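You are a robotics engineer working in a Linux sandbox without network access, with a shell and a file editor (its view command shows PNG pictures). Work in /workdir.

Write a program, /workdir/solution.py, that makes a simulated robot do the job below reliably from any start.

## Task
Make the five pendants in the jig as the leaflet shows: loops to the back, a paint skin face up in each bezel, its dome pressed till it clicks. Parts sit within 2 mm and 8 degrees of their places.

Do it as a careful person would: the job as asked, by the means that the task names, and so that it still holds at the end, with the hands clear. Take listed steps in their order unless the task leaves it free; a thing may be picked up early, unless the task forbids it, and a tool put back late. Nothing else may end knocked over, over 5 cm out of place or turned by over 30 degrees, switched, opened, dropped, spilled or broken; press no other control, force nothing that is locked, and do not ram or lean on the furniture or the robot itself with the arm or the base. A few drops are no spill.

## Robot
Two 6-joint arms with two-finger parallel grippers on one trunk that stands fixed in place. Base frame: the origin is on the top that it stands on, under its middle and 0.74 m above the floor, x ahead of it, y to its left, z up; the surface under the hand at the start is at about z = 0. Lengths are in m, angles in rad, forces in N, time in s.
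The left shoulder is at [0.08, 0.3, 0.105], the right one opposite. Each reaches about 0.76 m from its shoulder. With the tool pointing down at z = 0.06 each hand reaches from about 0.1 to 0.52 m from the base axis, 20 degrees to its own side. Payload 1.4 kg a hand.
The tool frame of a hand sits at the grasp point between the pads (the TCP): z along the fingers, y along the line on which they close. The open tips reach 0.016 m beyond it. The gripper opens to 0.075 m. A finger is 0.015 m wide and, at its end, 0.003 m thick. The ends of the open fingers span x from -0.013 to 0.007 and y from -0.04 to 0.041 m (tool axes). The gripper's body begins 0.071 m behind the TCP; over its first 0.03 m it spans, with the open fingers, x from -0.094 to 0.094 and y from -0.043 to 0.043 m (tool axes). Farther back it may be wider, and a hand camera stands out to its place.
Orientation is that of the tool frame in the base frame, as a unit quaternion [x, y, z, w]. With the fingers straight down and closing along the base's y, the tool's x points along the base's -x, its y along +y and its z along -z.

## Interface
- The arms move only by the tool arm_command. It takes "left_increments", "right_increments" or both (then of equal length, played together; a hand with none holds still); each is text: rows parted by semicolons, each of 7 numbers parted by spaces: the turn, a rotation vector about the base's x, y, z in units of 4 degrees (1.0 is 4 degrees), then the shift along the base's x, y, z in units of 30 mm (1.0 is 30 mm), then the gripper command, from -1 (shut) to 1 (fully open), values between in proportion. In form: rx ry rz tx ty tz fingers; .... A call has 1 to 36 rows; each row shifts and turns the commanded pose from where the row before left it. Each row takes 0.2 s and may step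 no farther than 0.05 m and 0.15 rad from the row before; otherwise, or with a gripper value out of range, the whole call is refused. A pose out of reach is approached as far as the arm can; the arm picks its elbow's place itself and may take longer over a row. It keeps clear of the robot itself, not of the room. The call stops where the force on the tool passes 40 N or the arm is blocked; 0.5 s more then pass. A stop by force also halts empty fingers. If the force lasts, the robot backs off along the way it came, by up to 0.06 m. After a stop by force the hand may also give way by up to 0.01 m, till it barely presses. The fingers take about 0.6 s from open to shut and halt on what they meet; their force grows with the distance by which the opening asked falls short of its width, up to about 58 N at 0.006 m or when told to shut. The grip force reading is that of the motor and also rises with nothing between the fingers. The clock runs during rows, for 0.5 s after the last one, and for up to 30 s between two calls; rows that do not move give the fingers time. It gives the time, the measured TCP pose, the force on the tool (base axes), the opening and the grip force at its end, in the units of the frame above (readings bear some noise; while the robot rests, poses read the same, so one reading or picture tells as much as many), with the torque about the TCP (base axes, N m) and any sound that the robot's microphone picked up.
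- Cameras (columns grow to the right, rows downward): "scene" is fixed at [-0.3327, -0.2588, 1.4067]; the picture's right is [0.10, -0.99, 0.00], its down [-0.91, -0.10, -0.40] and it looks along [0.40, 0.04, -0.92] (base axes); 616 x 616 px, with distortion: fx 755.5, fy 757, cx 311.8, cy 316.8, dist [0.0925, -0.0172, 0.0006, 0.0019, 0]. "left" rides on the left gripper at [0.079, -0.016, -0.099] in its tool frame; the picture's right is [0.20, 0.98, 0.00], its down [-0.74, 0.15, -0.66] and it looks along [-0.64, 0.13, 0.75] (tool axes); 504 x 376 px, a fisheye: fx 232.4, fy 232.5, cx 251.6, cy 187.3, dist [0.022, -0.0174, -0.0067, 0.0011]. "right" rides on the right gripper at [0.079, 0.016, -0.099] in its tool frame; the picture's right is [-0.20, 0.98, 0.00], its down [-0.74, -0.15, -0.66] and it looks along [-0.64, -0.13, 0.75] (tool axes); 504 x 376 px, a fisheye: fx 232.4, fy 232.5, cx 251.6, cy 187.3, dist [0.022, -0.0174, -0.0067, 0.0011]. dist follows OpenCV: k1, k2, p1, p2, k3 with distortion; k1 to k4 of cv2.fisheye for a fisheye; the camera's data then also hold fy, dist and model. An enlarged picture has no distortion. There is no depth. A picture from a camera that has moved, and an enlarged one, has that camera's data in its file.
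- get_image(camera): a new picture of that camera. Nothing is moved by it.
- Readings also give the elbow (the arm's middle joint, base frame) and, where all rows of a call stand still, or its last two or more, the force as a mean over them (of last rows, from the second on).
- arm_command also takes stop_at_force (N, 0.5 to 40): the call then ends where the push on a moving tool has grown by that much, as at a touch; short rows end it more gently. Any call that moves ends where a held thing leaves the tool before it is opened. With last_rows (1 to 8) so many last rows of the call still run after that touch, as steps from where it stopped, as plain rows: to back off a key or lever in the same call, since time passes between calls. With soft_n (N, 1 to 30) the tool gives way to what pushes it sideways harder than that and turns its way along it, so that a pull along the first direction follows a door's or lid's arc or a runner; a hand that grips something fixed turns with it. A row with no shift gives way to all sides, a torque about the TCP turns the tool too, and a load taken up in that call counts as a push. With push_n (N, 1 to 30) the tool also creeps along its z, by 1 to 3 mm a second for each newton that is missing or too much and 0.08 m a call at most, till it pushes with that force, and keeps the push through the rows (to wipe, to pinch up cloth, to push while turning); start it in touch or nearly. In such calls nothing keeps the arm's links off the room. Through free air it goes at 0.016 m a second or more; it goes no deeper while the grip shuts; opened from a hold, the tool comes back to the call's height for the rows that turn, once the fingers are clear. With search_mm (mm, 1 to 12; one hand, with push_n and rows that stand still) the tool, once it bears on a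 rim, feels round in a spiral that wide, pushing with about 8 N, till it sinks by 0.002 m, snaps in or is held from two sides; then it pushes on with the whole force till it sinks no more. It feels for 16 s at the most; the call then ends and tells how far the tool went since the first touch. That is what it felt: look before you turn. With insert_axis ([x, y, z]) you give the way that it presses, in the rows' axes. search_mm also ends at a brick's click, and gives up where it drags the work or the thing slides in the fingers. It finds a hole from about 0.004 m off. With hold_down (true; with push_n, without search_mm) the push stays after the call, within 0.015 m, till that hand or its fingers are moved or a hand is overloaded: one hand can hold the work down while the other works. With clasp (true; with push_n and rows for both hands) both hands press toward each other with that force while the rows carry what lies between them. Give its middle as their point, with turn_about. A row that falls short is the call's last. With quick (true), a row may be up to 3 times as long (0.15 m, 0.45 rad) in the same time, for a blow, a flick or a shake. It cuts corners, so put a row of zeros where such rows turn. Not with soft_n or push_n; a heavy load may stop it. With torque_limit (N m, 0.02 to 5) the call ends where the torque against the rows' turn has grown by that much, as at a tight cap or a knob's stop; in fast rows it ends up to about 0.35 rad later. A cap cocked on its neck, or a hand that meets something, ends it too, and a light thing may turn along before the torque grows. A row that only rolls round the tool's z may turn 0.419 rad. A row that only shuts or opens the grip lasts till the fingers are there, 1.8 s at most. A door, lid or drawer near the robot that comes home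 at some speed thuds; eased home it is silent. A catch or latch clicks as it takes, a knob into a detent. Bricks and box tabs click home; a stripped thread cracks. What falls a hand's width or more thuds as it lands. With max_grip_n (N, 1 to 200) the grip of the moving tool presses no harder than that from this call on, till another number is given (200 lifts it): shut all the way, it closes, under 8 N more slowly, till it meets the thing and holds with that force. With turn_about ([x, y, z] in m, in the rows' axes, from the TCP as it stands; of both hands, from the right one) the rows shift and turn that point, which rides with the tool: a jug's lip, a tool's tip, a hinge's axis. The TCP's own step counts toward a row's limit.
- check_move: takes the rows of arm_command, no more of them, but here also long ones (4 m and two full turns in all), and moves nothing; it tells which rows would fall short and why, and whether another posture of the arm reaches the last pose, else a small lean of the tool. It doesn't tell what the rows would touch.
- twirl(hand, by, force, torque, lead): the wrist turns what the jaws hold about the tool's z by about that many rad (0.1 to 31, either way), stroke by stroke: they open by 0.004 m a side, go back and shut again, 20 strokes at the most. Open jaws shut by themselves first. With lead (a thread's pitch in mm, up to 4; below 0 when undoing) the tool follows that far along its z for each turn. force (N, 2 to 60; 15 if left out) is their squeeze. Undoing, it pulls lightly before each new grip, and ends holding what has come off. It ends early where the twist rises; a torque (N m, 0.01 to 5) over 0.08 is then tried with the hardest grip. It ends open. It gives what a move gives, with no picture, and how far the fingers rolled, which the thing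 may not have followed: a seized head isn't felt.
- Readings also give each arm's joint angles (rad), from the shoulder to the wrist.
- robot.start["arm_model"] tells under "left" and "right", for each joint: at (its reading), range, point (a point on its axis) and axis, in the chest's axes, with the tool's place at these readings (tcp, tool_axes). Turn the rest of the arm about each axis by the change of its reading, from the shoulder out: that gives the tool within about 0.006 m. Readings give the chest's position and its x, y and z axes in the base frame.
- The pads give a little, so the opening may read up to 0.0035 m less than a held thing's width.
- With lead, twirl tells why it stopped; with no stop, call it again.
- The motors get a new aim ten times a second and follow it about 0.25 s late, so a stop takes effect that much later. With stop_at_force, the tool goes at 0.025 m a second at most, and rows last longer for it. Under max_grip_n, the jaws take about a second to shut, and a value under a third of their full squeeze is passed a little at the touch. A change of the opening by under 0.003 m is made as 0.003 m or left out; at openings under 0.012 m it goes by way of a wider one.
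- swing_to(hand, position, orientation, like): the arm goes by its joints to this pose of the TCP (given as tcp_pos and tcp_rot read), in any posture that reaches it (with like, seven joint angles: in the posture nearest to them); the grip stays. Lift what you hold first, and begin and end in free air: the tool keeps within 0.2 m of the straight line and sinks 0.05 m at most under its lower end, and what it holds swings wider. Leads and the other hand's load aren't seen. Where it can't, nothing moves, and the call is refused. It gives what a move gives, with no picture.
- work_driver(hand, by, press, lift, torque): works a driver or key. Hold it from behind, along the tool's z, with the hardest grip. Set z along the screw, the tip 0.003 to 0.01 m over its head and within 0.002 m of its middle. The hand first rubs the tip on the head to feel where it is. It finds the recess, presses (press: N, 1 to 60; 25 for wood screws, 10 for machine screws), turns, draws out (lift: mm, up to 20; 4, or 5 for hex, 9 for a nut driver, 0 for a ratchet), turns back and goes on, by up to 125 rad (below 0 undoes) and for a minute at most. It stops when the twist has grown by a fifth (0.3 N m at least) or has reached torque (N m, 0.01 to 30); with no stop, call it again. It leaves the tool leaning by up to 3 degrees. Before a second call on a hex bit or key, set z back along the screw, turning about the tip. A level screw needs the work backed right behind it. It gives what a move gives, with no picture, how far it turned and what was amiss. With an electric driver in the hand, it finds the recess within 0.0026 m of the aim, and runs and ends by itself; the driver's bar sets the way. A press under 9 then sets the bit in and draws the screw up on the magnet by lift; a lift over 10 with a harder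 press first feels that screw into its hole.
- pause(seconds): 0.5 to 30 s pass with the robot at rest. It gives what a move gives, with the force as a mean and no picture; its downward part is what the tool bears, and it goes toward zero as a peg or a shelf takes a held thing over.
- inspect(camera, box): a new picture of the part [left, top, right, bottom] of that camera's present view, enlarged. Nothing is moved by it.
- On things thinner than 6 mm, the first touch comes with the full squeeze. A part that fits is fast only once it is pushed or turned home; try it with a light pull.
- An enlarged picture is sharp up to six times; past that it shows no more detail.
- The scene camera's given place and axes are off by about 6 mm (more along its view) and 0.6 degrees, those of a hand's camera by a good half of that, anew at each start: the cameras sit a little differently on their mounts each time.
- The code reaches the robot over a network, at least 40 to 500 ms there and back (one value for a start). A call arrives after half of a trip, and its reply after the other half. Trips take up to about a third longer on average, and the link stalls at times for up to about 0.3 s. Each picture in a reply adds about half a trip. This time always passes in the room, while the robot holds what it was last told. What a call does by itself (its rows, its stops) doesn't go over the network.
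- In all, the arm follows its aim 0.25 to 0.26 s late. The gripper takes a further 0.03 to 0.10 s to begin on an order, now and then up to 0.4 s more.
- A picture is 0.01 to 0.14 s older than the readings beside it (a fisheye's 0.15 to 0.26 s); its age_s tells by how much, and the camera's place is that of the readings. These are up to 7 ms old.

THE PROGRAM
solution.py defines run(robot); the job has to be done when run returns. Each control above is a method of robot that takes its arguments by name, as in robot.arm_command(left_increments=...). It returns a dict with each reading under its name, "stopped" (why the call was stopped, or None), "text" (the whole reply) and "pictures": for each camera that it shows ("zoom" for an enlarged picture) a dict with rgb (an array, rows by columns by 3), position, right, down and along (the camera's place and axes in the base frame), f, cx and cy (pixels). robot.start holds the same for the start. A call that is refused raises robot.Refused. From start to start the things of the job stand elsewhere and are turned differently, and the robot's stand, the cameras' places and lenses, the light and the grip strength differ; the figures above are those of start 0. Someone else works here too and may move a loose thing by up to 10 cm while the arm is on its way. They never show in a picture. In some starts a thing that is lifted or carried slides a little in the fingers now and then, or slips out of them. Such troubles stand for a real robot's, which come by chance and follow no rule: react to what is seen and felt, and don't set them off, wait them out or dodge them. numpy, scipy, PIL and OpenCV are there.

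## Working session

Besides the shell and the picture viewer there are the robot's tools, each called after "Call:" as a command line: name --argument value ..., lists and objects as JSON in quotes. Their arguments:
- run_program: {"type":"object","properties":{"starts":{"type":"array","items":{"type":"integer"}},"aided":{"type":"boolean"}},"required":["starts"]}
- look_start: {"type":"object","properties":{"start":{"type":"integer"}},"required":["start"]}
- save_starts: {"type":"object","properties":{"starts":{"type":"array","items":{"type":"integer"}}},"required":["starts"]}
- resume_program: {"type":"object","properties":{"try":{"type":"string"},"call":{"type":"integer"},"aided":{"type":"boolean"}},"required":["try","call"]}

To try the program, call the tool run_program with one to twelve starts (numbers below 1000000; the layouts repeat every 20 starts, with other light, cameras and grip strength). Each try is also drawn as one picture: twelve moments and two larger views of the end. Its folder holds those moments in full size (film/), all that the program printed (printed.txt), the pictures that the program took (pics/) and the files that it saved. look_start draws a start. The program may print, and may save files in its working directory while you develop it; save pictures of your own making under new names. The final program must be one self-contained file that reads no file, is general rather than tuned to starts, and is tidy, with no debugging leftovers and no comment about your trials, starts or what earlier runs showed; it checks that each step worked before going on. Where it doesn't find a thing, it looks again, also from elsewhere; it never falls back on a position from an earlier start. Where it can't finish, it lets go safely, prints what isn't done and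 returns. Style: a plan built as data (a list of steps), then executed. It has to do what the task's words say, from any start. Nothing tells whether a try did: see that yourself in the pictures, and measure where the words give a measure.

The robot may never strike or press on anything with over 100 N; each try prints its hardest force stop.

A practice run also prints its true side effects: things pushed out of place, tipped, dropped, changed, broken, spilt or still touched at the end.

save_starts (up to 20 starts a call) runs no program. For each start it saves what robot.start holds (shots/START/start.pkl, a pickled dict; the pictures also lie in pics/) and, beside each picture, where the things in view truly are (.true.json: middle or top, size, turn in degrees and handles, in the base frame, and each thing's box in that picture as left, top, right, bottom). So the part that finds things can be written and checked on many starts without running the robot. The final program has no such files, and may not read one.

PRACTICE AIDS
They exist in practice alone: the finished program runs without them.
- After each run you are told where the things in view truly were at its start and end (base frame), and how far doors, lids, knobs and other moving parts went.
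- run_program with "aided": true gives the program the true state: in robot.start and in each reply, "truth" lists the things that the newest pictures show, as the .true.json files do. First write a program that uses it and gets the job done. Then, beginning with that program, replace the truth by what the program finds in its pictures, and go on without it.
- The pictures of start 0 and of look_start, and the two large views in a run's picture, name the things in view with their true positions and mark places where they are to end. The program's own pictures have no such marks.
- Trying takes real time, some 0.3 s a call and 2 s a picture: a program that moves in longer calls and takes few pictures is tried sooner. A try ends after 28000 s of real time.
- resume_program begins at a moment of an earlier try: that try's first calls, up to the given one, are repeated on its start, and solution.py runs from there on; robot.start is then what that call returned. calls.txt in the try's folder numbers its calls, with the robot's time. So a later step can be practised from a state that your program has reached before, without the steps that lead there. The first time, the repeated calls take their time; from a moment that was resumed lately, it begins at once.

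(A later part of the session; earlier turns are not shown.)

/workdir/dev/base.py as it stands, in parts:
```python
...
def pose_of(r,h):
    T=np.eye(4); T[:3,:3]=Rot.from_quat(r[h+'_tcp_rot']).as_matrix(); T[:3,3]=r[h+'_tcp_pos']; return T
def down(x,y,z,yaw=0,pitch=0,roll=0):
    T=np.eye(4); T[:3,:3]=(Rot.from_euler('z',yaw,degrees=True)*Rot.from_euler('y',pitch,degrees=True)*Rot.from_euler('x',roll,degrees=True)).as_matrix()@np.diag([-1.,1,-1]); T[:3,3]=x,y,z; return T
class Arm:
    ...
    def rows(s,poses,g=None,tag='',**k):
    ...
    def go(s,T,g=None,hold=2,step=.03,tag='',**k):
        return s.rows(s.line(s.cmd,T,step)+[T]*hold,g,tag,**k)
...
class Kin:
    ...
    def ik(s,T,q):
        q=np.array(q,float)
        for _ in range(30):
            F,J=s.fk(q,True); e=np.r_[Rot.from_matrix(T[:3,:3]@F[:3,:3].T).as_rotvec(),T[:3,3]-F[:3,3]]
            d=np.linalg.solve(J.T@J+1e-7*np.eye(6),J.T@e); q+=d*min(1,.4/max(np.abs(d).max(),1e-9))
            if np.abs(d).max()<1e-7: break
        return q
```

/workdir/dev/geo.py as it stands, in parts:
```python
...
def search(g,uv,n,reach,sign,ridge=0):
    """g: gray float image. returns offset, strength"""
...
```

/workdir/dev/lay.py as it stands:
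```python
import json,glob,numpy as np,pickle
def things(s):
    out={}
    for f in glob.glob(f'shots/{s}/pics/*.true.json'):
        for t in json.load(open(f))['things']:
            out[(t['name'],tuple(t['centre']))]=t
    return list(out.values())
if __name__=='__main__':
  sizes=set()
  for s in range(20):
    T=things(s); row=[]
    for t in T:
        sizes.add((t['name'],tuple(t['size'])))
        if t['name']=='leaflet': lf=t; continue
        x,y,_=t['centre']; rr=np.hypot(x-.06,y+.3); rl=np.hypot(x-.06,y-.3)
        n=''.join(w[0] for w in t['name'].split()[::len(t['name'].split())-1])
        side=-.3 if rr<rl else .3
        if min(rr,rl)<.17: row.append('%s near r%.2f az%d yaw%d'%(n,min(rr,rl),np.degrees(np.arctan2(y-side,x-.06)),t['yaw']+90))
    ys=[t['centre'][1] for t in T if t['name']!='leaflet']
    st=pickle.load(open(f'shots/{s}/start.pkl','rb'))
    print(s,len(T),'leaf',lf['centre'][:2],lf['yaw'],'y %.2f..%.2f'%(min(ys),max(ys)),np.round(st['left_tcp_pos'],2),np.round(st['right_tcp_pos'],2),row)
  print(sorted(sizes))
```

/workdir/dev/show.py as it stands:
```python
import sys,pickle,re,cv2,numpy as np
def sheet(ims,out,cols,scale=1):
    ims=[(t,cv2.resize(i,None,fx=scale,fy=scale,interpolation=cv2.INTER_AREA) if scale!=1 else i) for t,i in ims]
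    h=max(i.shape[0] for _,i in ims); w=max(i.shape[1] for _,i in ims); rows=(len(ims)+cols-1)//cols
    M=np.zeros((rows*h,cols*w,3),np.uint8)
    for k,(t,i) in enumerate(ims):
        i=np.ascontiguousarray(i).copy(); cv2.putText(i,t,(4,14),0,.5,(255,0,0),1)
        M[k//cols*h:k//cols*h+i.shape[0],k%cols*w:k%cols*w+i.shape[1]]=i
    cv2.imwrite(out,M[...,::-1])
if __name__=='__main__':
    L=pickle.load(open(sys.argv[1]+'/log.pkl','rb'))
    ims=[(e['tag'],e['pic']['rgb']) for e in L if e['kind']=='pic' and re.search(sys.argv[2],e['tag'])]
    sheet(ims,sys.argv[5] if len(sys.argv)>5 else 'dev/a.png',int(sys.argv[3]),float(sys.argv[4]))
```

```bash
cd /workdir && python3 - <<'E'
import sys,pickle,numpy as np; sys.path.insert(0,'/workdir/dev')
from base import *
L=pickle.load(open('/workdir/runs/005_start5/log.pkl','rb')); st=pickle.load(open('shots/5/start.pkl','rb'))
for e in L:
    if e['kind']=='move' and e['hand']=='right':
        K=Kin(st,'right'); q=np.array(e['r']['right_joint angles'])[K.J]; R=pose_of(e['r'],'right')
        print(e['cmd'][:3,3].round(3),((R-e['cmd'])[:3,3]*1000).round(1),((K.ik(e['cmd'],q)-K.ik(R,q))*1000).round(0),q.round(2),((K.ik(R,q)-q)*1000).round(0))
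print(L[0]['r']['text'])
E
cat > dev/e4.py <<'E'
def run(robot):
    R=Arm(robot,'right')
    def chk(T,tag):
        c=R.cmd; rv=Rot.from_matrix(T[:3,:3]@c[:3,:3].T).as_rotvec()/np.radians(4); d=(T[:3,3]-c[:3,3])/.03
        r=robot.check_move(right_increments=' '.join('%.4f'%v for v in [*rv,*d,1]))
        print(tag,[k for k in r if k not in robot.start],r['text'][:420].replace('\n',' | '))
    R.go(down(.27,-.3,.08))
    for r_ in (.16,.14,.12,.10,.08):
        for yaw in (0,90):
            chk(down(.06+r_,-.3,.03,yaw),'r%.2f yaw%d'%(r_,yaw))
    chk(down(.06+.47,-.3,.05),'far'); chk(down(.12,-.06,.03,-30),'mast')
    for k in range(2):
        r=R.go(down(.27,-.3,.1)); r=R.go(down(.2,-.3,.05)); 
        r=R.go(down(.2,-.3,-.01),stop_at_force=6); print(r['text'])
        r=robot.arm_command(right_increments='0 0 0 0 0 1 1;0 0 0 0 0 0 1'); print(r['right_tcp_pos']); break
E
cat dev/base.py dev/e4.py > solution.py
```

```text
[ 0.27 -0.19  0.1 ] [-4.4 -0.5 -0.3] [  0.   7. -10.  -6.   8.   2.] [0.41 0.02 1.91 1.22 1.56 0.41] [-1. -0.  1. -1.  0. -0.]
[ 0.27 -0.19  0.1 ] [-4.3 -0.5 -0.2] [  0.   7. -10.  -6.   8.   2.] [0.41 0.02 1.91 1.22 1.56 0.41] [-1.  0.  0. -0.  0. -0.]
[ 0.27 -0.19  0.06] [1.4 2.2 3.2] [-0.  5.  9. -4.  9. -0.] [0.41 0.05 2.02 1.06 1.56 0.41] [-1. -2.  2. -2.  0.  1.]
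[ 0.3  -0.14  0.06] [-1.4  0.4  0.5] [  1.  11. -11.   8.   9.   5.] [0.51 0.22 1.83 1.08 1.56 0.51] [ 1.  1.  1. -1. -1. -0.]
[ 0.3  -0.24  0.06] [ 0.   2.4 -1.1] [ -4. -11.   6.  -4.   6.  -6.] [0.21 0.12 1.97 1.06 1.57 0.22] [-0. -0. -0. -1. -1. -0.]
[ 0.24 -0.14  0.05] [-0.2  2.8  0.9] [-4. -7. 10. -4.  8.  2.] [0.62 0.06 2.06 1.02 1.56 0.62] [ 2.  1. -1.  0.  2.  3.]
[ 0.24 -0.24  0.05] [ 3.4  4.1 -0.6] [ -9. -16.  12.   6.   6. -11.] [ 0.27 -0.09  2.22  1.01  1.56  0.27] [-1.  3. -1. -1.  1.  1.]
[ 0.24 -0.19  0.05] [-2.8 -0.6 -0.5] [ 2.  5. -8. -1.  9.  8.] [ 0.46 -0.04  2.17  1.02  1.56  0.45] [-2.  1. -1. -1. -0. -2.]
[ 0.3  -0.19  0.05] [-1.9  2.9  0. ] [-7.  5. -6.  4.  7. -9.] [0.38 0.16 1.95 1.02 1.56 0.38] [-1. -0.  2. -1. -1. -0.]
[ 0.27 -0.19  0.06] [ 2.8  1.9 -1.1] [  2. -10.   7.   7.   3.  -6.] [ 0.52  0.08  2.01  1.05  1.57 -0.18] [-1. -1. -0.  0.  1. -1.]
[ 0.27 -0.19  0.06] [ 2.2  1.4 -0.3] [-3. -6.  5.  7.  1.  7.] [ 0.33 -0.02  2.1   1.05  1.57  1.01] [ 1.  1. -0. -1. -1.  1.]
[ 0.27 -0.19  0.1 ] [-0.4 -0.9 -1.5] [  3.   8. -14.  11.  -1.  -5.] [0.4  0.01 1.92 1.2  1.57 0.41] [ 1.  1. -1.  1.  0. -0.]
[ 0.27 -0.19  0.1 ] [-0.3 -0.8 -1.5] [  3.   8. -13.  11.  -1.  -5.] [0.4  0.01 1.92 1.2  1.57 0.41] [ 1.  2. -1.  1.  0. -0.]
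[ 0.27 -0.19  0.1 ] [-0.6 -1.1 -0.4] [ 4.  8. -9.  6.  0. -4.] [0.4  0.02 1.91 1.21 1.57 0.41] [-0. -0. -0. -0. -0.  1.]
[ 0.27 -0.19  0.1 ] [-0.4 -1.  -0.4] [  4.   9. -10.   7.  -1.  -4.] [0.4  0.02 1.91 1.21 1.57 0.41] [ 0. -1.  0. -2.  0.  1.]
[ 0.27 -0.19  0.1 ] [-0.5 -0.8 -0.3] [  3.   9. -10.   7.  -1.  -5.] [0.41 0.02 1.91 1.21 1.57 0.41] [-1. -1.  2. -1.  0.  2.]
[ 0.27 -0.19  0.1 ] [-0.4 -0.8 -0.3] [ 3.  9. -9.  7. -1. -3.] [0.41 0.02 1.91 1.21 1.57 0.41] [-1. -1.  1. -1.  0.  0.]
[ 0.27 -0.19  0.1 ] [-0.4 -0.6 -0.3] [ 2.  8. -9.  7. -1. -4.] [0.41 0.02 1.91 1.21 1.57 0.41] [-0. -0.  1. -1.  0.  1.]
[ 0.27 -0.19  0.08] [1.  0.5 4.3] [ 1. 13.  6. -4. -0. -5.] [0.41 0.02 1.96 1.14 1.57 0.41] [ 0.  1.  1. -1. -0.  2.]
[ 0.236 -0.011  0.08 ] [-0.6  1.   1.7] [ -2.   5.   1.   0.   1. -10.] [0.98 0.42 1.49 1.23 1.57 0.41] [-1.  0.  1. -1.  1. -1.]
[ 0.236 -0.011  0.055] [0.4 3.4 5.5] [ -2.   2.  21. -13.   2. -11.] [0.98 0.43 1.55 1.15 1.57 0.41] [-0. -0.  0. -0. -0.  0.]
[ 0.236 -0.011  0.08 ] [ 0.4  4.1 -2.9] [ -6. -18.  13.   4.   2.   6.] [0.93 0.38 1.57 1.2  1.57 0.91] [-1.  1. -1. -1.  0.  1.]
[ 0.332 -0.378  0.08 ] [-1.5  1.9 -0.2] [ -6.   9. -12.   5.  -4.  -9.] [-0.31  0.21  1.78  1.16  1.57  0.25] [ 1. -0.  0. -1.  1.  1.]
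[ 0.332 -0.378  0.055] [1.3 0.8 4.7] [-5. 12.  6. -6. -4. -6.] [-0.31  0.22  1.83  1.07  1.57  0.25] [ 0.  1.  0. -1.  0. -2.]
[ 0.332 -0.378  0.08 ] [-2.2  1.1 -4.8] [ -2. -11.  -9.   3.  -4. -13.] [-0.24  0.23  1.77  1.16  1.57 -0.23] [ 2.  1. -0.  1.  1. -0.]
[0.303 0.02  0.08 ] [-1.3  0.8  3.3] [-2. 13. -8.  5.  5. -1.] [0.88 0.69 1.06 1.38 1.57 0.38] [-0.  1. -1.  1.  0.  1.]
[0.303 0.02  0.055] [0.  2.3 6.7] [-1. 11. 10. -5.  5. -0.] [0.88 0.69 1.14 1.29 1.57 0.38] [-1. -0.  1. -2. -1.  0.]
[0.303 0.02  0.1  ] [-2.3  0.5 -8.1] [ -5. -18.  -6.   3.   3.   7.] [0.84 0.66 1.07 1.42 1.57 0.83] [-1.  1.  2.  0. -1. -1.]
[ 0.2  -0.52  0.1 ] [-4.2  4.3 -0.5] [ -4.  15. -20.  -3.  -9.  -6.] [-0.87  0.04  1.88  1.22  1.58 -0.87] [ 1.  1.  1. -1. -0.  1.]
[ 0.2  -0.52  0.08] [-0.8  0.3  4.6] [-4. 15.  2. -7. -9. -6.] [-0.87  0.06  1.93  1.15  1.58 -0.87] [ 1. -1.  1. -2. -0.  3.]
[ 0.306 -0.443  0.08 ] [-2.2  0.9 -0.2] [ -0.  15. -18.   9.   0.   8.] [-0.5   0.21  1.77  1.16  1.57 -0.21] [ 0.  1.  0. -2. -0.  1.]
[ 0.306 -0.443  0.055] [ 0.6 -0.4  4.3] [-1. 10.  7. -8. -1.  3.] [-0.5   0.24  1.82  1.08  1.57 -0.2 ] [ 1. -1.  1. -1.  1. -1.]
[ 0.306 -0.443  0.08 ] [-2.3  1.9 -5.3] [ -1.  -6. -16.   9.   0. -11.] [-0.46  0.22  1.79  1.15  1.57 -0.45] [-0.  0.  1. -2. -0.  0.]
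[ 0.237 -0.415  0.08 ] [ 2.3  0.3 -0.2] [-8. -9.  7. -0. -1.  0.] [-0.56 -0.04  2.04  1.14  1.57 -0.04] [ 1. -1.  1. -1.  0.  2.]
[ 0.237 -0.415  0.055] [0.5 0.9 3.5] [-6. 11.  5. -9. -2. -0.] [-0.56 -0.04  2.13  1.04  1.57 -0.04] [ 2.  1. -0. -1.  2.  2.]
[ 0.237 -0.415  0.08 ] [-1.7  1.4 -4.4] [  1. -10. -11.   6.   2. -13.] [-0.48 -0.06  2.08  1.13  1.57 -0.47] [-1.  1. -0. -1. -2.  1.]
[ 0.28  -0.508  0.08 ] [-0.6  2.1  0. ] [ -5.  16. -19.  12.   0.   6.] [-0.72  0.28  1.69  1.17  1.57 -0.27] [ 2. -1.  2. -1. -0.  0.]
[ 0.28  -0.508  0.055] [0.5 0.4 4.4] [-3. 16. -1. -2.  0.  5.] [-0.72  0.29  1.75  1.09  1.57 -0.27] [-0.  2. -0. -0. -1.  1.]
[ 0.28  -0.508  0.08 ] [-1.8  1.5 -6. ] [  1.  -8. -15.  11.   0. -13.] [-0.67  0.26  1.73  1.16  1.57 -0.65] [-0.  0.  1. -1. -2. -0.]
[ 0.185 -0.545  0.08 ] [ 0.8  1.  -1. ] [-6. -5.  1. -3. -2.  2.] [-1.    0.16  1.83  1.15  1.57 -0.62] [-2.  1.  0. -0. -2. -0.]
[ 0.185 -0.545  0.055] [1.  0.2 4.4] [-6. 15.  1. -4. -4. -0.] [-1.    0.16  1.91  1.05  1.57 -0.62] [ 0.  0. -1.  1.  1.  2.]
[ 0.185 -0.545  0.08 ] [-2.6  2.2 -4.5] [  3.  -4. -15.   6.  -1.  -5.] [-0.97  0.12  1.9   1.14  1.57 -0.96] [0. 0. 0. 0. 1. 0.]
[ 0.263 -0.35   0.08 ] [-0.4  1.1 -1.3] [-2.  3. -8.  6.  4.  5.] [-0.25 -0.06  2.07  1.13  1.57  0.06] [-1.  1.  1. -2. -0. -0.]
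[ 0.263 -0.35   0.055] [0.4 1.  3.6] [-3. 15.  3. -6.  3.  2.] [-0.25 -0.04  2.13  1.04  1.57  0.06] [ 0. -1.  1. -0.  1.  1.]
[ 0.263 -0.35   0.08 ] [-1.3  1.2 -3.6] [ -1.  -6. -11.   8.   2.  -9.] [-0.2  -0.05  2.07  1.13  1.57 -0.19] [ 0.  1.  0. -1. -1. -1.]
[ 0.211 -0.48   0.08 ] [-2.5  4.2 -1.4] [ -7.  15. -21.   4.  -4.  -9.] [-0.77  0.    2.01  1.13  1.57 -0.52] [ 1. -0. -1. -2.  1.  1.]
[ 0.211 -0.48   0.055] [0.7 1.3 2.6] [-7. 13. -2. -2. -3. -9.] [-0.77  0.03  2.07  1.04  1.57 -0.52] [ 0.  1.  1. -1. -0.  1.]
time_s: 3.5
left_tcp_pos: [0.3971, 0.295, 0.1135]
left_tcp_rot: [-0.001, 1.0, -0.004, -0.007]
left_contact_force: [0.5, -0.2, 0.2]
left_mean force: [0.04, -0.12, -0.15]
left_torque: [0.01, 0.03, -0.03]
left_width: 0.0749
left_grasp_force: 0.1
left_joint angles: [0.009, 0.44, 0.0, 1.335, 1.381, 1.562, 0.01]
left_elbow: [0.1921, 0.2989, 0.3441]
right_tcp_pos: [0.2656, -0.1905, 0.0997]
right_tcp_rot: [-0.001, 1.0, 0.002, -0.006]
right_contact_force: [-1.1, -0.1, -0.7]
right_mean force: [-1.42, -1.01, -0.55]
right_torque: [0.06, 0.0, -0.01]
right_width: 0.0749
right_grasp_force: 0.0
right_joint angles: [0.41, 0.017, 0.0, 1.911, 1.223, 1.562, 0.407]
right_elbow: [0.0829, -0.29, 0.369]
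right joints allow a turn about the tool's z of: [1.745, -2.618]
chest position: [-0.0001, -0.0001, 0.1051]
chest axes: [[1.0, 0.0, 0.0], [0.0, 1.0, 0.0], [0.0, 0.0, 1.0]]
```

Call:
run_program --starts '[4]'

```text
start 4: the program ran to its end; ended at 8 s after 17 calls; force stops 0; side effects: none; picture: runs/008_start4/film.png
truly, at the start (base frame, m): round bezel middle [0.173, -0.118, 0.02], turned -87.0 degrees; round paint skin middle [0.287, -0.5, 0.016], turned -126.0 degrees; oval bezel middle [0.193, 0.09, 0.02], turned -101.0 degrees; oval paint skin middle [0.256, 0.014, 0.016], turned -100.0 degrees; round bezel middle [0.247, -0.126, 0.02], turned -91.0 degrees; round paint skin middle [0.263, 0.084, 0.016], turned -95.0 degrees; square bezel middle [0.18, -0.049, 0.02], turned -88.0 degrees; square paint skin middle [0.257, -0.563, 0.016], turned -111.0 degrees; square bezel middle [0.186, 0.02, 0.02], turned -107.0 degrees; square paint skin middle [0.25, -0.056, 0.016], turned -85.0 degrees; round glass dome middle [0.19, -0.531, 0.021], turned -124.0 degrees; oval glass dome middle [0.227, -0.626, 0.021], turned -120.0 degrees; round glass dome middle [0.13, -0.658, 0.021], turned -116.0 degrees; square glass dome middle [0.22, -0.468, 0.021], turned -112.0 degrees; square glass dome middle [0.16, -0.595, 0.021], turned -108.0 degrees; leaflet middle [0.523, -0.254, 0.133], turned -85.0 degrees
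truly, at the end (base frame, m): round bezel middle [0.173, -0.118, 0.02], turned -87.0 degrees; round paint skin middle [0.287, -0.5, 0.016], turned -126.0 degrees; oval bezel middle [0.193, 0.09, 0.02], turned -101.0 degrees; oval paint skin middle [0.256, 0.014, 0.016], turned -100.0 degrees; round bezel middle [0.247, -0.126, 0.02], turned -91.0 degrees; round paint skin middle [0.263, 0.084, 0.016], turned -95.0 degrees; square bezel middle [0.18, -0.049, 0.02], turned -88.0 degrees; square paint skin middle [0.257, -0.563, 0.016], turned -111.0 degrees; square bezel middle [0.186, 0.02, 0.02], turned -107.0 degrees; square paint skin middle [0.25, -0.056, 0.016], turned -85.0 degrees; round glass dome middle [0.19, -0.531, 0.021], turned -124.0 degrees; oval glass dome middle [0.227, -0.626, 0.021], turned -120.0 degrees; round glass dome middle [0.13, -0.658, 0.021], turned -116.0 degrees; square glass dome middle [0.22, -0.468, 0.021], turned -112.0 degrees; square glass dome middle [0.16, -0.595, 0.021], turned -108.0 degrees; bezel board middle [0.216, -0.017, 0.008], turned -95.0 degrees
the robot's body; short by 0.012 m and 0.175 rad; no clear posture reaches the last pose from here; it does with the tool turned by [-0.192, 0.192, 0.0] rad about the base axes)
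r0.10 yaw0 ['right hand would fall short'] right hand would fall short: row 1 (row 1: the arm would meet the robot's body; short by 0.057 m and 0.0 rad; no clear posture reaches the last pose from here; it does with the tool turned by [-0.367, 0.367, 0.0] rad about the base axes)
r0.10 yaw90 ['right hand would fall short'] right hand would fall short: row 1 (row 1: the arm would meet the robot's body; short by 0.03 m and 0.384 rad; no clear posture reaches the last pose from here; it does with the tool turned by [0.0, 0.524, 0.0] rad about the base axes)
r0.08 yaw0 ['right hand would fall short'] right hand would fall short: row 1 (row 1: the arm would meet the robot's body; short by 0.076 m and 0.0 rad; no clear posture reaches the last pose from here; it does with the tool turned by [-0.367, 0.367, 0.0] rad about the base axes)
r0.08 yaw90 ['right hand would fall short'] right hand would fall short: row 1 (row 1: the arm would meet the robot's body; short by 0.045 m and 0.524 rad; no clear posture reaches the last pose from here)
far ['right hand would fall short'] right hand would fall short: row 1 (row 1: joint 4 at its end (1 is at the shoulder); short by 0.018 m and 0.0 rad; no clear posture reaches the last pose from here; it does with the tool turned by [0.192, -0.192, 0.0] rad about the base axes)
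mast ['every row is in reach'] every row is in reach
time_s: 6.7
left_tcp_pos: [0.3966, 0.2948, 0.1126]
left_tcp_rot: [-0.001, 1.0, -0.005, -0.008]
left_contact_force: [-0.1, 0.0, 0.0]
left_torque: [0.03, -0.02, 0.0]
left_width: 0.0749
left_grasp_force: 0.1
left_joint angles: [0.009, 0.44, 0.0, 1.339, 1.379, 1.56, 0.01]
left_elbow: [0.1933, 0.2989, 0.344]
right_tcp_pos: [0.2095, -0.2987, 0.0579]
right_tcp_rot: [0.001, 1.0, 0.003, -0.003]
right_contact_force: [0.5, -0.3, 0.0]
right_torque: [0.02, 0.02, -0.04]
right_width: 0.0749
right_grasp_force: 0.1
right_joint angles: [0.0, -0.267, 0.0, 2.325, 1.089, 1.566, 0.002]
right_elbow: [0.0099, -0.2998, 0.3601]
right hand out of reach, approached as far as the arm can: row 1 (row 1: the arm would meet the robot's body; short by 0.02 m and 0.0 rad)
right joints allow a turn about the tool's z of: [1.92, 0.0]
chest position: [0.0001, 0.0002, 0.1052]
chest axes: [[1.0, 0.0, 0.0], [0.0, 1.0, 0.0], [0.0, 0.0, 1.0]]
[0.2074, -0.2989, 0.0845]
```

```bash
cd /workdir && head -12 runs/008_start4/printed.txt | cut -c1-330; cat runs/008_start4/calls.txt | cut -c1-200 | tail -8; python3 - <<'E'
import sys; sys.path.insert(0,'dev')
from lay import *
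for s in (3,15,17,18,5,10,2):
    print(s)
    for t in things(s):
        x,y,_=t['centre']; rr=np.hypot(x-.06,y+.3); rl=np.hypot(x-.06,y-.3)
        if min(rr,rl)<.2 or 'board' in t['name']: print('   ',t['name'],t['centre'],t['yaw']+90,'r %.3f'%min(rr,rl))
E
```

```text
r0.16 yaw0 ['every row is in reach'] every row is in reach
r0.16 yaw90 ['every row is in reach'] every row is in reach
r0.14 yaw0 ['right hand would fall short'] right hand would fall short: row 1 (row 1: the arm would meet the robot's body; short by 0.022 m and 0.0 rad; no clear posture reaches the last pose from here; it does with the tool turned by [-0.192, 0.192, 0.0] rad about the base axes)
r0.14 yaw90 ['every row is in reach'] every row is in reach
r0.12 yaw0 ['right hand would fall short'] right hand would fall short: row 1 (row 1: the arm would meet the robot's body; short by 0.039 m and 0.0 rad; no clear posture reaches the last pose from here; it does with the tool turned by [-0.524, 0.0, 0.0] rad about the base axes)
r0.12 yaw90 ['right hand would fall short'] right hand would fall short: row 1 (row 1: the arm would meet the robot's body; short by 0.012 m and 0.175 rad; no clear posture reaches the last pose from here; it does with the tool turned by [-0.192, 0.192, 0.0] rad about the base axes)
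r0.10 yaw0 ['right hand would fall short'] right hand would fall short: row 1 (row 1: the arm would meet the robot's body; short by 0.057 m and 0.0 rad; no clear posture reaches the last pose from here; it does with the tool turned by [-0.367, 0.367, 0.0] rad about the base axes)
r0.10 yaw90 ['right hand would fall short'] right hand would fall short: row 1 (row 1: the arm would meet the robot's body; short by 0.03 m and 0.384 rad; no clear posture reaches the last pose from here; it does with the tool turned by [0.0, 0.524, 0.0] rad about the base axes)
r0.08 yaw0 ['right hand would fall short'] right hand would fall short: row 1 (row 1: the arm would meet the robot's body; short by 0.076 m and 0.0 rad; no clear posture reaches the last pose from here; it does with the tool turned by [-0.367, 0.367, 0.0] rad about the base axes)
r0.08 yaw90 ['right hand would fall short'] right hand would fall short: row 1 (row 1: the arm would meet the robot's body; short by 0.045 m and 0.524 rad; no clear posture reaches the last pose from here)
far ['right hand would fall short'] right hand would fall short: row 1 (row 1: joint 4 at its end (1 is at the shoulder); short by 0.018 m and 0.0 rad; no clear posture reaches the last pose from here; it does with the tool turned by [0.192, -0.192, 0.0] rad about the base axes)
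mast ['every row is in reach'] every row is in reach
10 3.1 s check_move
11 3.2 s check_move
12 3.3 s check_move
13 3.5 s check_move
14 4.7 s arm_command
15 5.9 s arm_command
16 6.7 s arm_command
17 7.8 s arm_command
3
    round bezel [0.185, 0.155, 0.02] 5.0 r 0.191
    oval bezel [0.194, 0.364, 0.02] -9.0 r 0.148
    square bezel [0.188, 0.225, 0.02] 4.0 r 0.148
    square bezel [0.191, 0.294, 0.02] -15.0 r 0.131
    round glass dome [0.197, -0.301, 0.021] -11.0 r 0.137
    round glass dome [0.19, -0.44, 0.021] -3.0 r 0.191
    square glass dome [0.2, -0.231, 0.021] 1.0 r 0.156
    square glass dome [0.194, -0.37, 0.021] 5.0 r 0.151
    dome board [0.232, -0.337, 0.008] -3.0 r 0.176
15
    oval bezel [0.185, 0.338, 0.02] -8.0 r 0.131
    oval paint skin [0.253, 0.266, 0.016] -7.0 r 0.196
    round paint skin [0.255, 0.336, 0.016] -2.0 r 0.198
    square bezel [0.18, 0.199, 0.02] 5.0 r 0.157
    square paint skin [0.255, -0.328, 0.016] -4.0 r 0.197
    square bezel [0.183, 0.268, 0.02] -14.0 r 0.127
    round glass dome [0.182, -0.317, 0.021] -17.0 r 0.123
    round glass dome [0.16, -0.455, 0.021] -9.0 r 0.184
    square glass dome [0.193, -0.248, 0.021] -5.0 r 0.143
    square glass dome [0.171, -0.386, 0.021] -1.0 r 0.140
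    bezel board [0.214, 0.233, 0.008] -2.0 r 0.168
17
    round paint skin [0.231, -0.274, 0.016] -11.0 r 0.173
    oval bezel [0.259, 0.297, 0.02] -5.0 r 0.199
    square paint skin [0.229, -0.344, 0.016] 4.0 r 0.175
    square glass dome [0.157, -0.272, 0.021] 3.0 r 0.101
    bezel board [0.292, 0.193, 0.008] 1.0 r 0.255
    dome board [0.191, -0.378, 0.008] -1.0 r 0.152
18
    round bezel [0.208, 0.183, 0.02] -9.0 r 0.189
    square bezel [0.228, 0.25, 0.02] -10.0 r 0.175
    square bezel [0.248, 0.315, 0.02] -29.0 r 0.189
    round glass dome [0.214, -0.299, 0.021] -31.0 r 0.154
    round glass dome [0.16, -0.429, 0.021] -23.0 r 0.163
    square glass dome [0.241, -0.235, 0.021] -19.0 r 0.192
    square glass dome [0.187, -0.364, 0.021] -15.0 r 0.142
    bezel board [0.27, 0.273, 0.008] -17.0 r 0.212
5
    oval bezel [0.147, 0.178, 0.02] 19.0 r 0.150
    round paint skin [0.21, 0.208, 0.016] 25.0 r 0.176
    dome board [0.258, -0.461, 0.008] -22.0 r 0.255
10
    oval bezel [0.184, 0.2, 0.02] -16.0 r 0.159
    square glass dome [0.211, -0.39, 0.021] 16.0 r 0.176
    dome board [0.269, -0.486, 0.008] 12.0 r 0.280
2
    round bezel [0.167, 0.409, 0.02] 27.0 r 0.153
    square bezel [0.144, 0.475, 0.02] 26.0 r 0.194
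    round glass dome [0.117, -0.143, 0.021] -12.0 r 0.167
```

```bash
cd /workdir && cat > dev/e5.py <<'E'
import re
def run(robot):
    R=Arm(robot,'right')
    R.go(down(.3,-.3,.06)); out=[]
    HAND=np.eye(4); HAND[:3,:3]=np.array([[0,-1,0],[-1,0,0],[0,0,-1]]).T; HAND[:3,3]=.0015,0,.0152
    def H(r,az,z,yaw,lean):
        T=np.eye(4); T[:3,:3]=Rot.from_euler('ZX',[yaw+az-90,-lean],degrees=True).as_matrix(); T[:3,3]=.06+r*np.cos(np.radians(az)),-.3+r*np.sin(np.radians(az)),z
        return T@np.linalg.inv(HAND)
    def chk(Ts,g):
        c=R.cmd; rows=[]
        for T in Ts:
            rv=Rot.from_matrix(T[:3,:3]@c[:3,:3].T).as_rotvec()/np.radians(4); d=(T[:3,3]-c[:3,3])/.03; c=T
            rows.append(' '.join('%.4f'%v for v in [*rv,*d,g]))
        return robot.check_move(right_increments=';'.join(rows))['text']
    for az,z,g in ((0,.018,.2),(0,.04,.2),(0,.018,1),(35,.018,.2)):
      for lean in ((0,15,25,-15,-30) if (az,z,g)==(0,.018,.2) else (0,15)):
        for yaw in (-110,-90,-60,-30,0,30,60,90,110):
            t=chk([H(.19,az,z,yaw,lean)]+[H(r,az,z,yaw,lean) for r in np.arange(.18,.069,-.01)],g)
            out.append((az,z,g,lean,yaw,t))
    pickle.dump(out,open('map.pkl','wb'))
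E
cat dev/base.py dev/e5.py > solution.py
```

```text
(no output)
```

Call:
run_program --starts '[4]'

```text
start 4: the program ran to its end; ended at 14 s after 100 calls; force stops 0; side effects: none; picture: runs/009_start4/film.png
truly, at the start (base frame, m): round bezel middle [0.173, -0.118, 0.02], turned -87.0 degrees; round paint skin middle [0.287, -0.5, 0.016], turned -126.0 degrees; oval bezel middle [0.193, 0.09, 0.02], turned -101.0 degrees; oval paint skin middle [0.256, 0.014, 0.016], turned -100.0 degrees; round bezel middle [0.247, -0.126, 0.02], turned -91.0 degrees; round paint skin middle [0.263, 0.084, 0.016], turned -95.0 degrees; square bezel middle [0.18, -0.049, 0.02], turned -88.0 degrees; square paint skin middle [0.257, -0.563, 0.016], turned -111.0 degrees; square bezel middle [0.186, 0.02, 0.02], turned -107.0 degrees; square paint skin middle [0.25, -0.056, 0.016], turned -85.0 degrees; round glass dome middle [0.19, -0.531, 0.021], turned -124.0 degrees; oval glass dome middle [0.227, -0.626, 0.021], turned -120.0 degrees; round glass dome middle [0.13, -0.658, 0.021], turned -116.0 degrees; square glass dome middle [0.22, -0.468, 0.021], turned -112.0 degrees; square glass dome middle [0.16, -0.595, 0.021], turned -108.0 degrees; leaflet middle [0.523, -0.254, 0.133], turned -85.0 degrees
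truly, at the end (base frame, m): round bezel middle [0.173, -0.118, 0.02], turned -87.0 degrees; round paint skin middle [0.287, -0.5, 0.016], turned -126.0 degrees; oval bezel middle [0.193, 0.09, 0.02], turned -101.0 degrees; oval paint skin middle [0.256, 0.014, 0.016], turned -100.0 degrees; round bezel middle [0.247, -0.126, 0.02], turned -91.0 degrees; round paint skin middle [0.263, 0.084, 0.016], turned -95.0 degrees; square bezel middle [0.18, -0.049, 0.02], turned -88.0 degrees; square paint skin middle [0.257, -0.563, 0.016], turned -111.0 degrees; square bezel middle [0.186, 0.02, 0.02], turned -107.0 degrees; square paint skin middle [0.25, -0.056, 0.016], turned -85.0 degrees; round glass dome middle [0.19, -0.531, 0.021], turned -124.0 degrees; oval glass dome middle [0.227, -0.626, 0.021], turned -120.0 degrees; round glass dome middle [0.13, -0.658, 0.021], turned -116.0 degrees; square glass dome middle [0.22, -0.468, 0.021], turned -112.0 degrees; square glass dome middle [0.16, -0.595, 0.021], turned -108.0 degrees; leaflet middle [0.523, -0.254, 0.133], turned -85.0 degrees
```

```bash
cd /workdir && python3 - <<'E'
import pickle,re,itertools
M=pickle.load(open('runs/009_start4/map.pkl','rb'))
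print(M[4][-1][:500])
for k,g in itertools.groupby(M,lambda m:m[:4]):
    row=[]
    for m in g:
        f=re.search(r'\(row (\d+): ([^;]*); short by ([\d.]+) m and ([\d.]+)',m[-1])
        row.append('   ok   ' if not f else '%3.0f%s%-4.2f'%(200-10*int(f[1])+1000*float(f[3]),'b' if 'body' in f[2] else re.search(r'\d|$',f[2])[0].replace('4','P').replace('6','R') or '?',float(f[4])))
    print(k,' '.join(row))
E
```

```text
right hand would fall short: row 5, 6, 7, 8, 9, 10, 11, 12, 13 (row 5: the arm would meet the robot's body; short by 0.009 m and 0.0 rad; no clear posture reaches the last pose from here)
(0, 0.018, 0.2, 0) 141b0.00 132b0.00 118b0.00  85b0.00 159b0.00 153b0.00 121b0.00 130b0.00 141b0.00
(0, 0.018, 0.2, 15) 139b0.00 128b0.00  95b0.00  75b0.00 125b0.00 129b0.00  99b0.00 125b0.00 138b0.00
(0, 0.018, 0.2, 25) 139b0.00 121b0.00  77b0.00    ok    101b0.00 108b0.00 100b0.00 120b0.00 142b0.00
(0, 0.018, 0.2, -15) 138b0.00 133b0.00 135b0.00 117b0.00 194b0.02 174b0.00 135b0.00 133b0.00 140b0.00
(0, 0.018, 0.2, -30) 194R0.12 130b0.00 144b0.00 127b0.00 211b0.17 176b0.00 142b0.00 132b0.00 194R0.12
(0, 0.04, 0.2, 0) 139b0.00 130b0.00 118b0.00  84b0.00 149b0.00 144b0.00 120b0.00 129b0.00 139b0.00
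(0, 0.04, 0.2, 15) 140b0.00 128b0.00 100b0.00    ok    111b0.00 114b0.00 103b0.00 125b0.00 139b0.00
(0, 0.018, 1, 0) 141b0.00 132b0.00 118b0.00  85b0.00 159b0.00 153b0.00 121b0.00 130b0.00 141b0.00
(0, 0.018, 1, 15) 139b0.00 128b0.00  95b0.00  75b0.00 125b0.00 129b0.00  99b0.00 125b0.00 138b0.00
(35, 0.018, 0.2, 0) 142b0.00 132b0.00 119b0.00  85b0.00 159b0.00 152b0.00 121b0.00 132b0.00 141b0.00
(35, 0.018, 0.2, 15) 140b0.00 129b0.00  98b0.00  75b0.00 124b0.00 129b0.00 118b0.00 142b0.00 169b0.00
```

```bash
cd /workdir && python3 - <<'E'
import sys; sys.path.insert(0,'dev')
from show import *
L={e['tag']:e['pic']['rgb'] for e in pickle.load(open('runs/005_start5/log.pkl','rb')) if e['kind']=='pic'}
up=lambda i:cv2.resize(i,None,fx=2,fy=2,interpolation=cv2.INTER_CUBIC)
sheet([('',up(L['round bezel0z'][180:490,30:340])),('',up(L['square bezel6z'][170:480,60:370])),('',up(L['round glass dome10z'][190:500,100:410])),('',up(L['square glass dome13z'][190:500,80:390]))],'dev/a.png',2)
E
```

```text
(no output)
```

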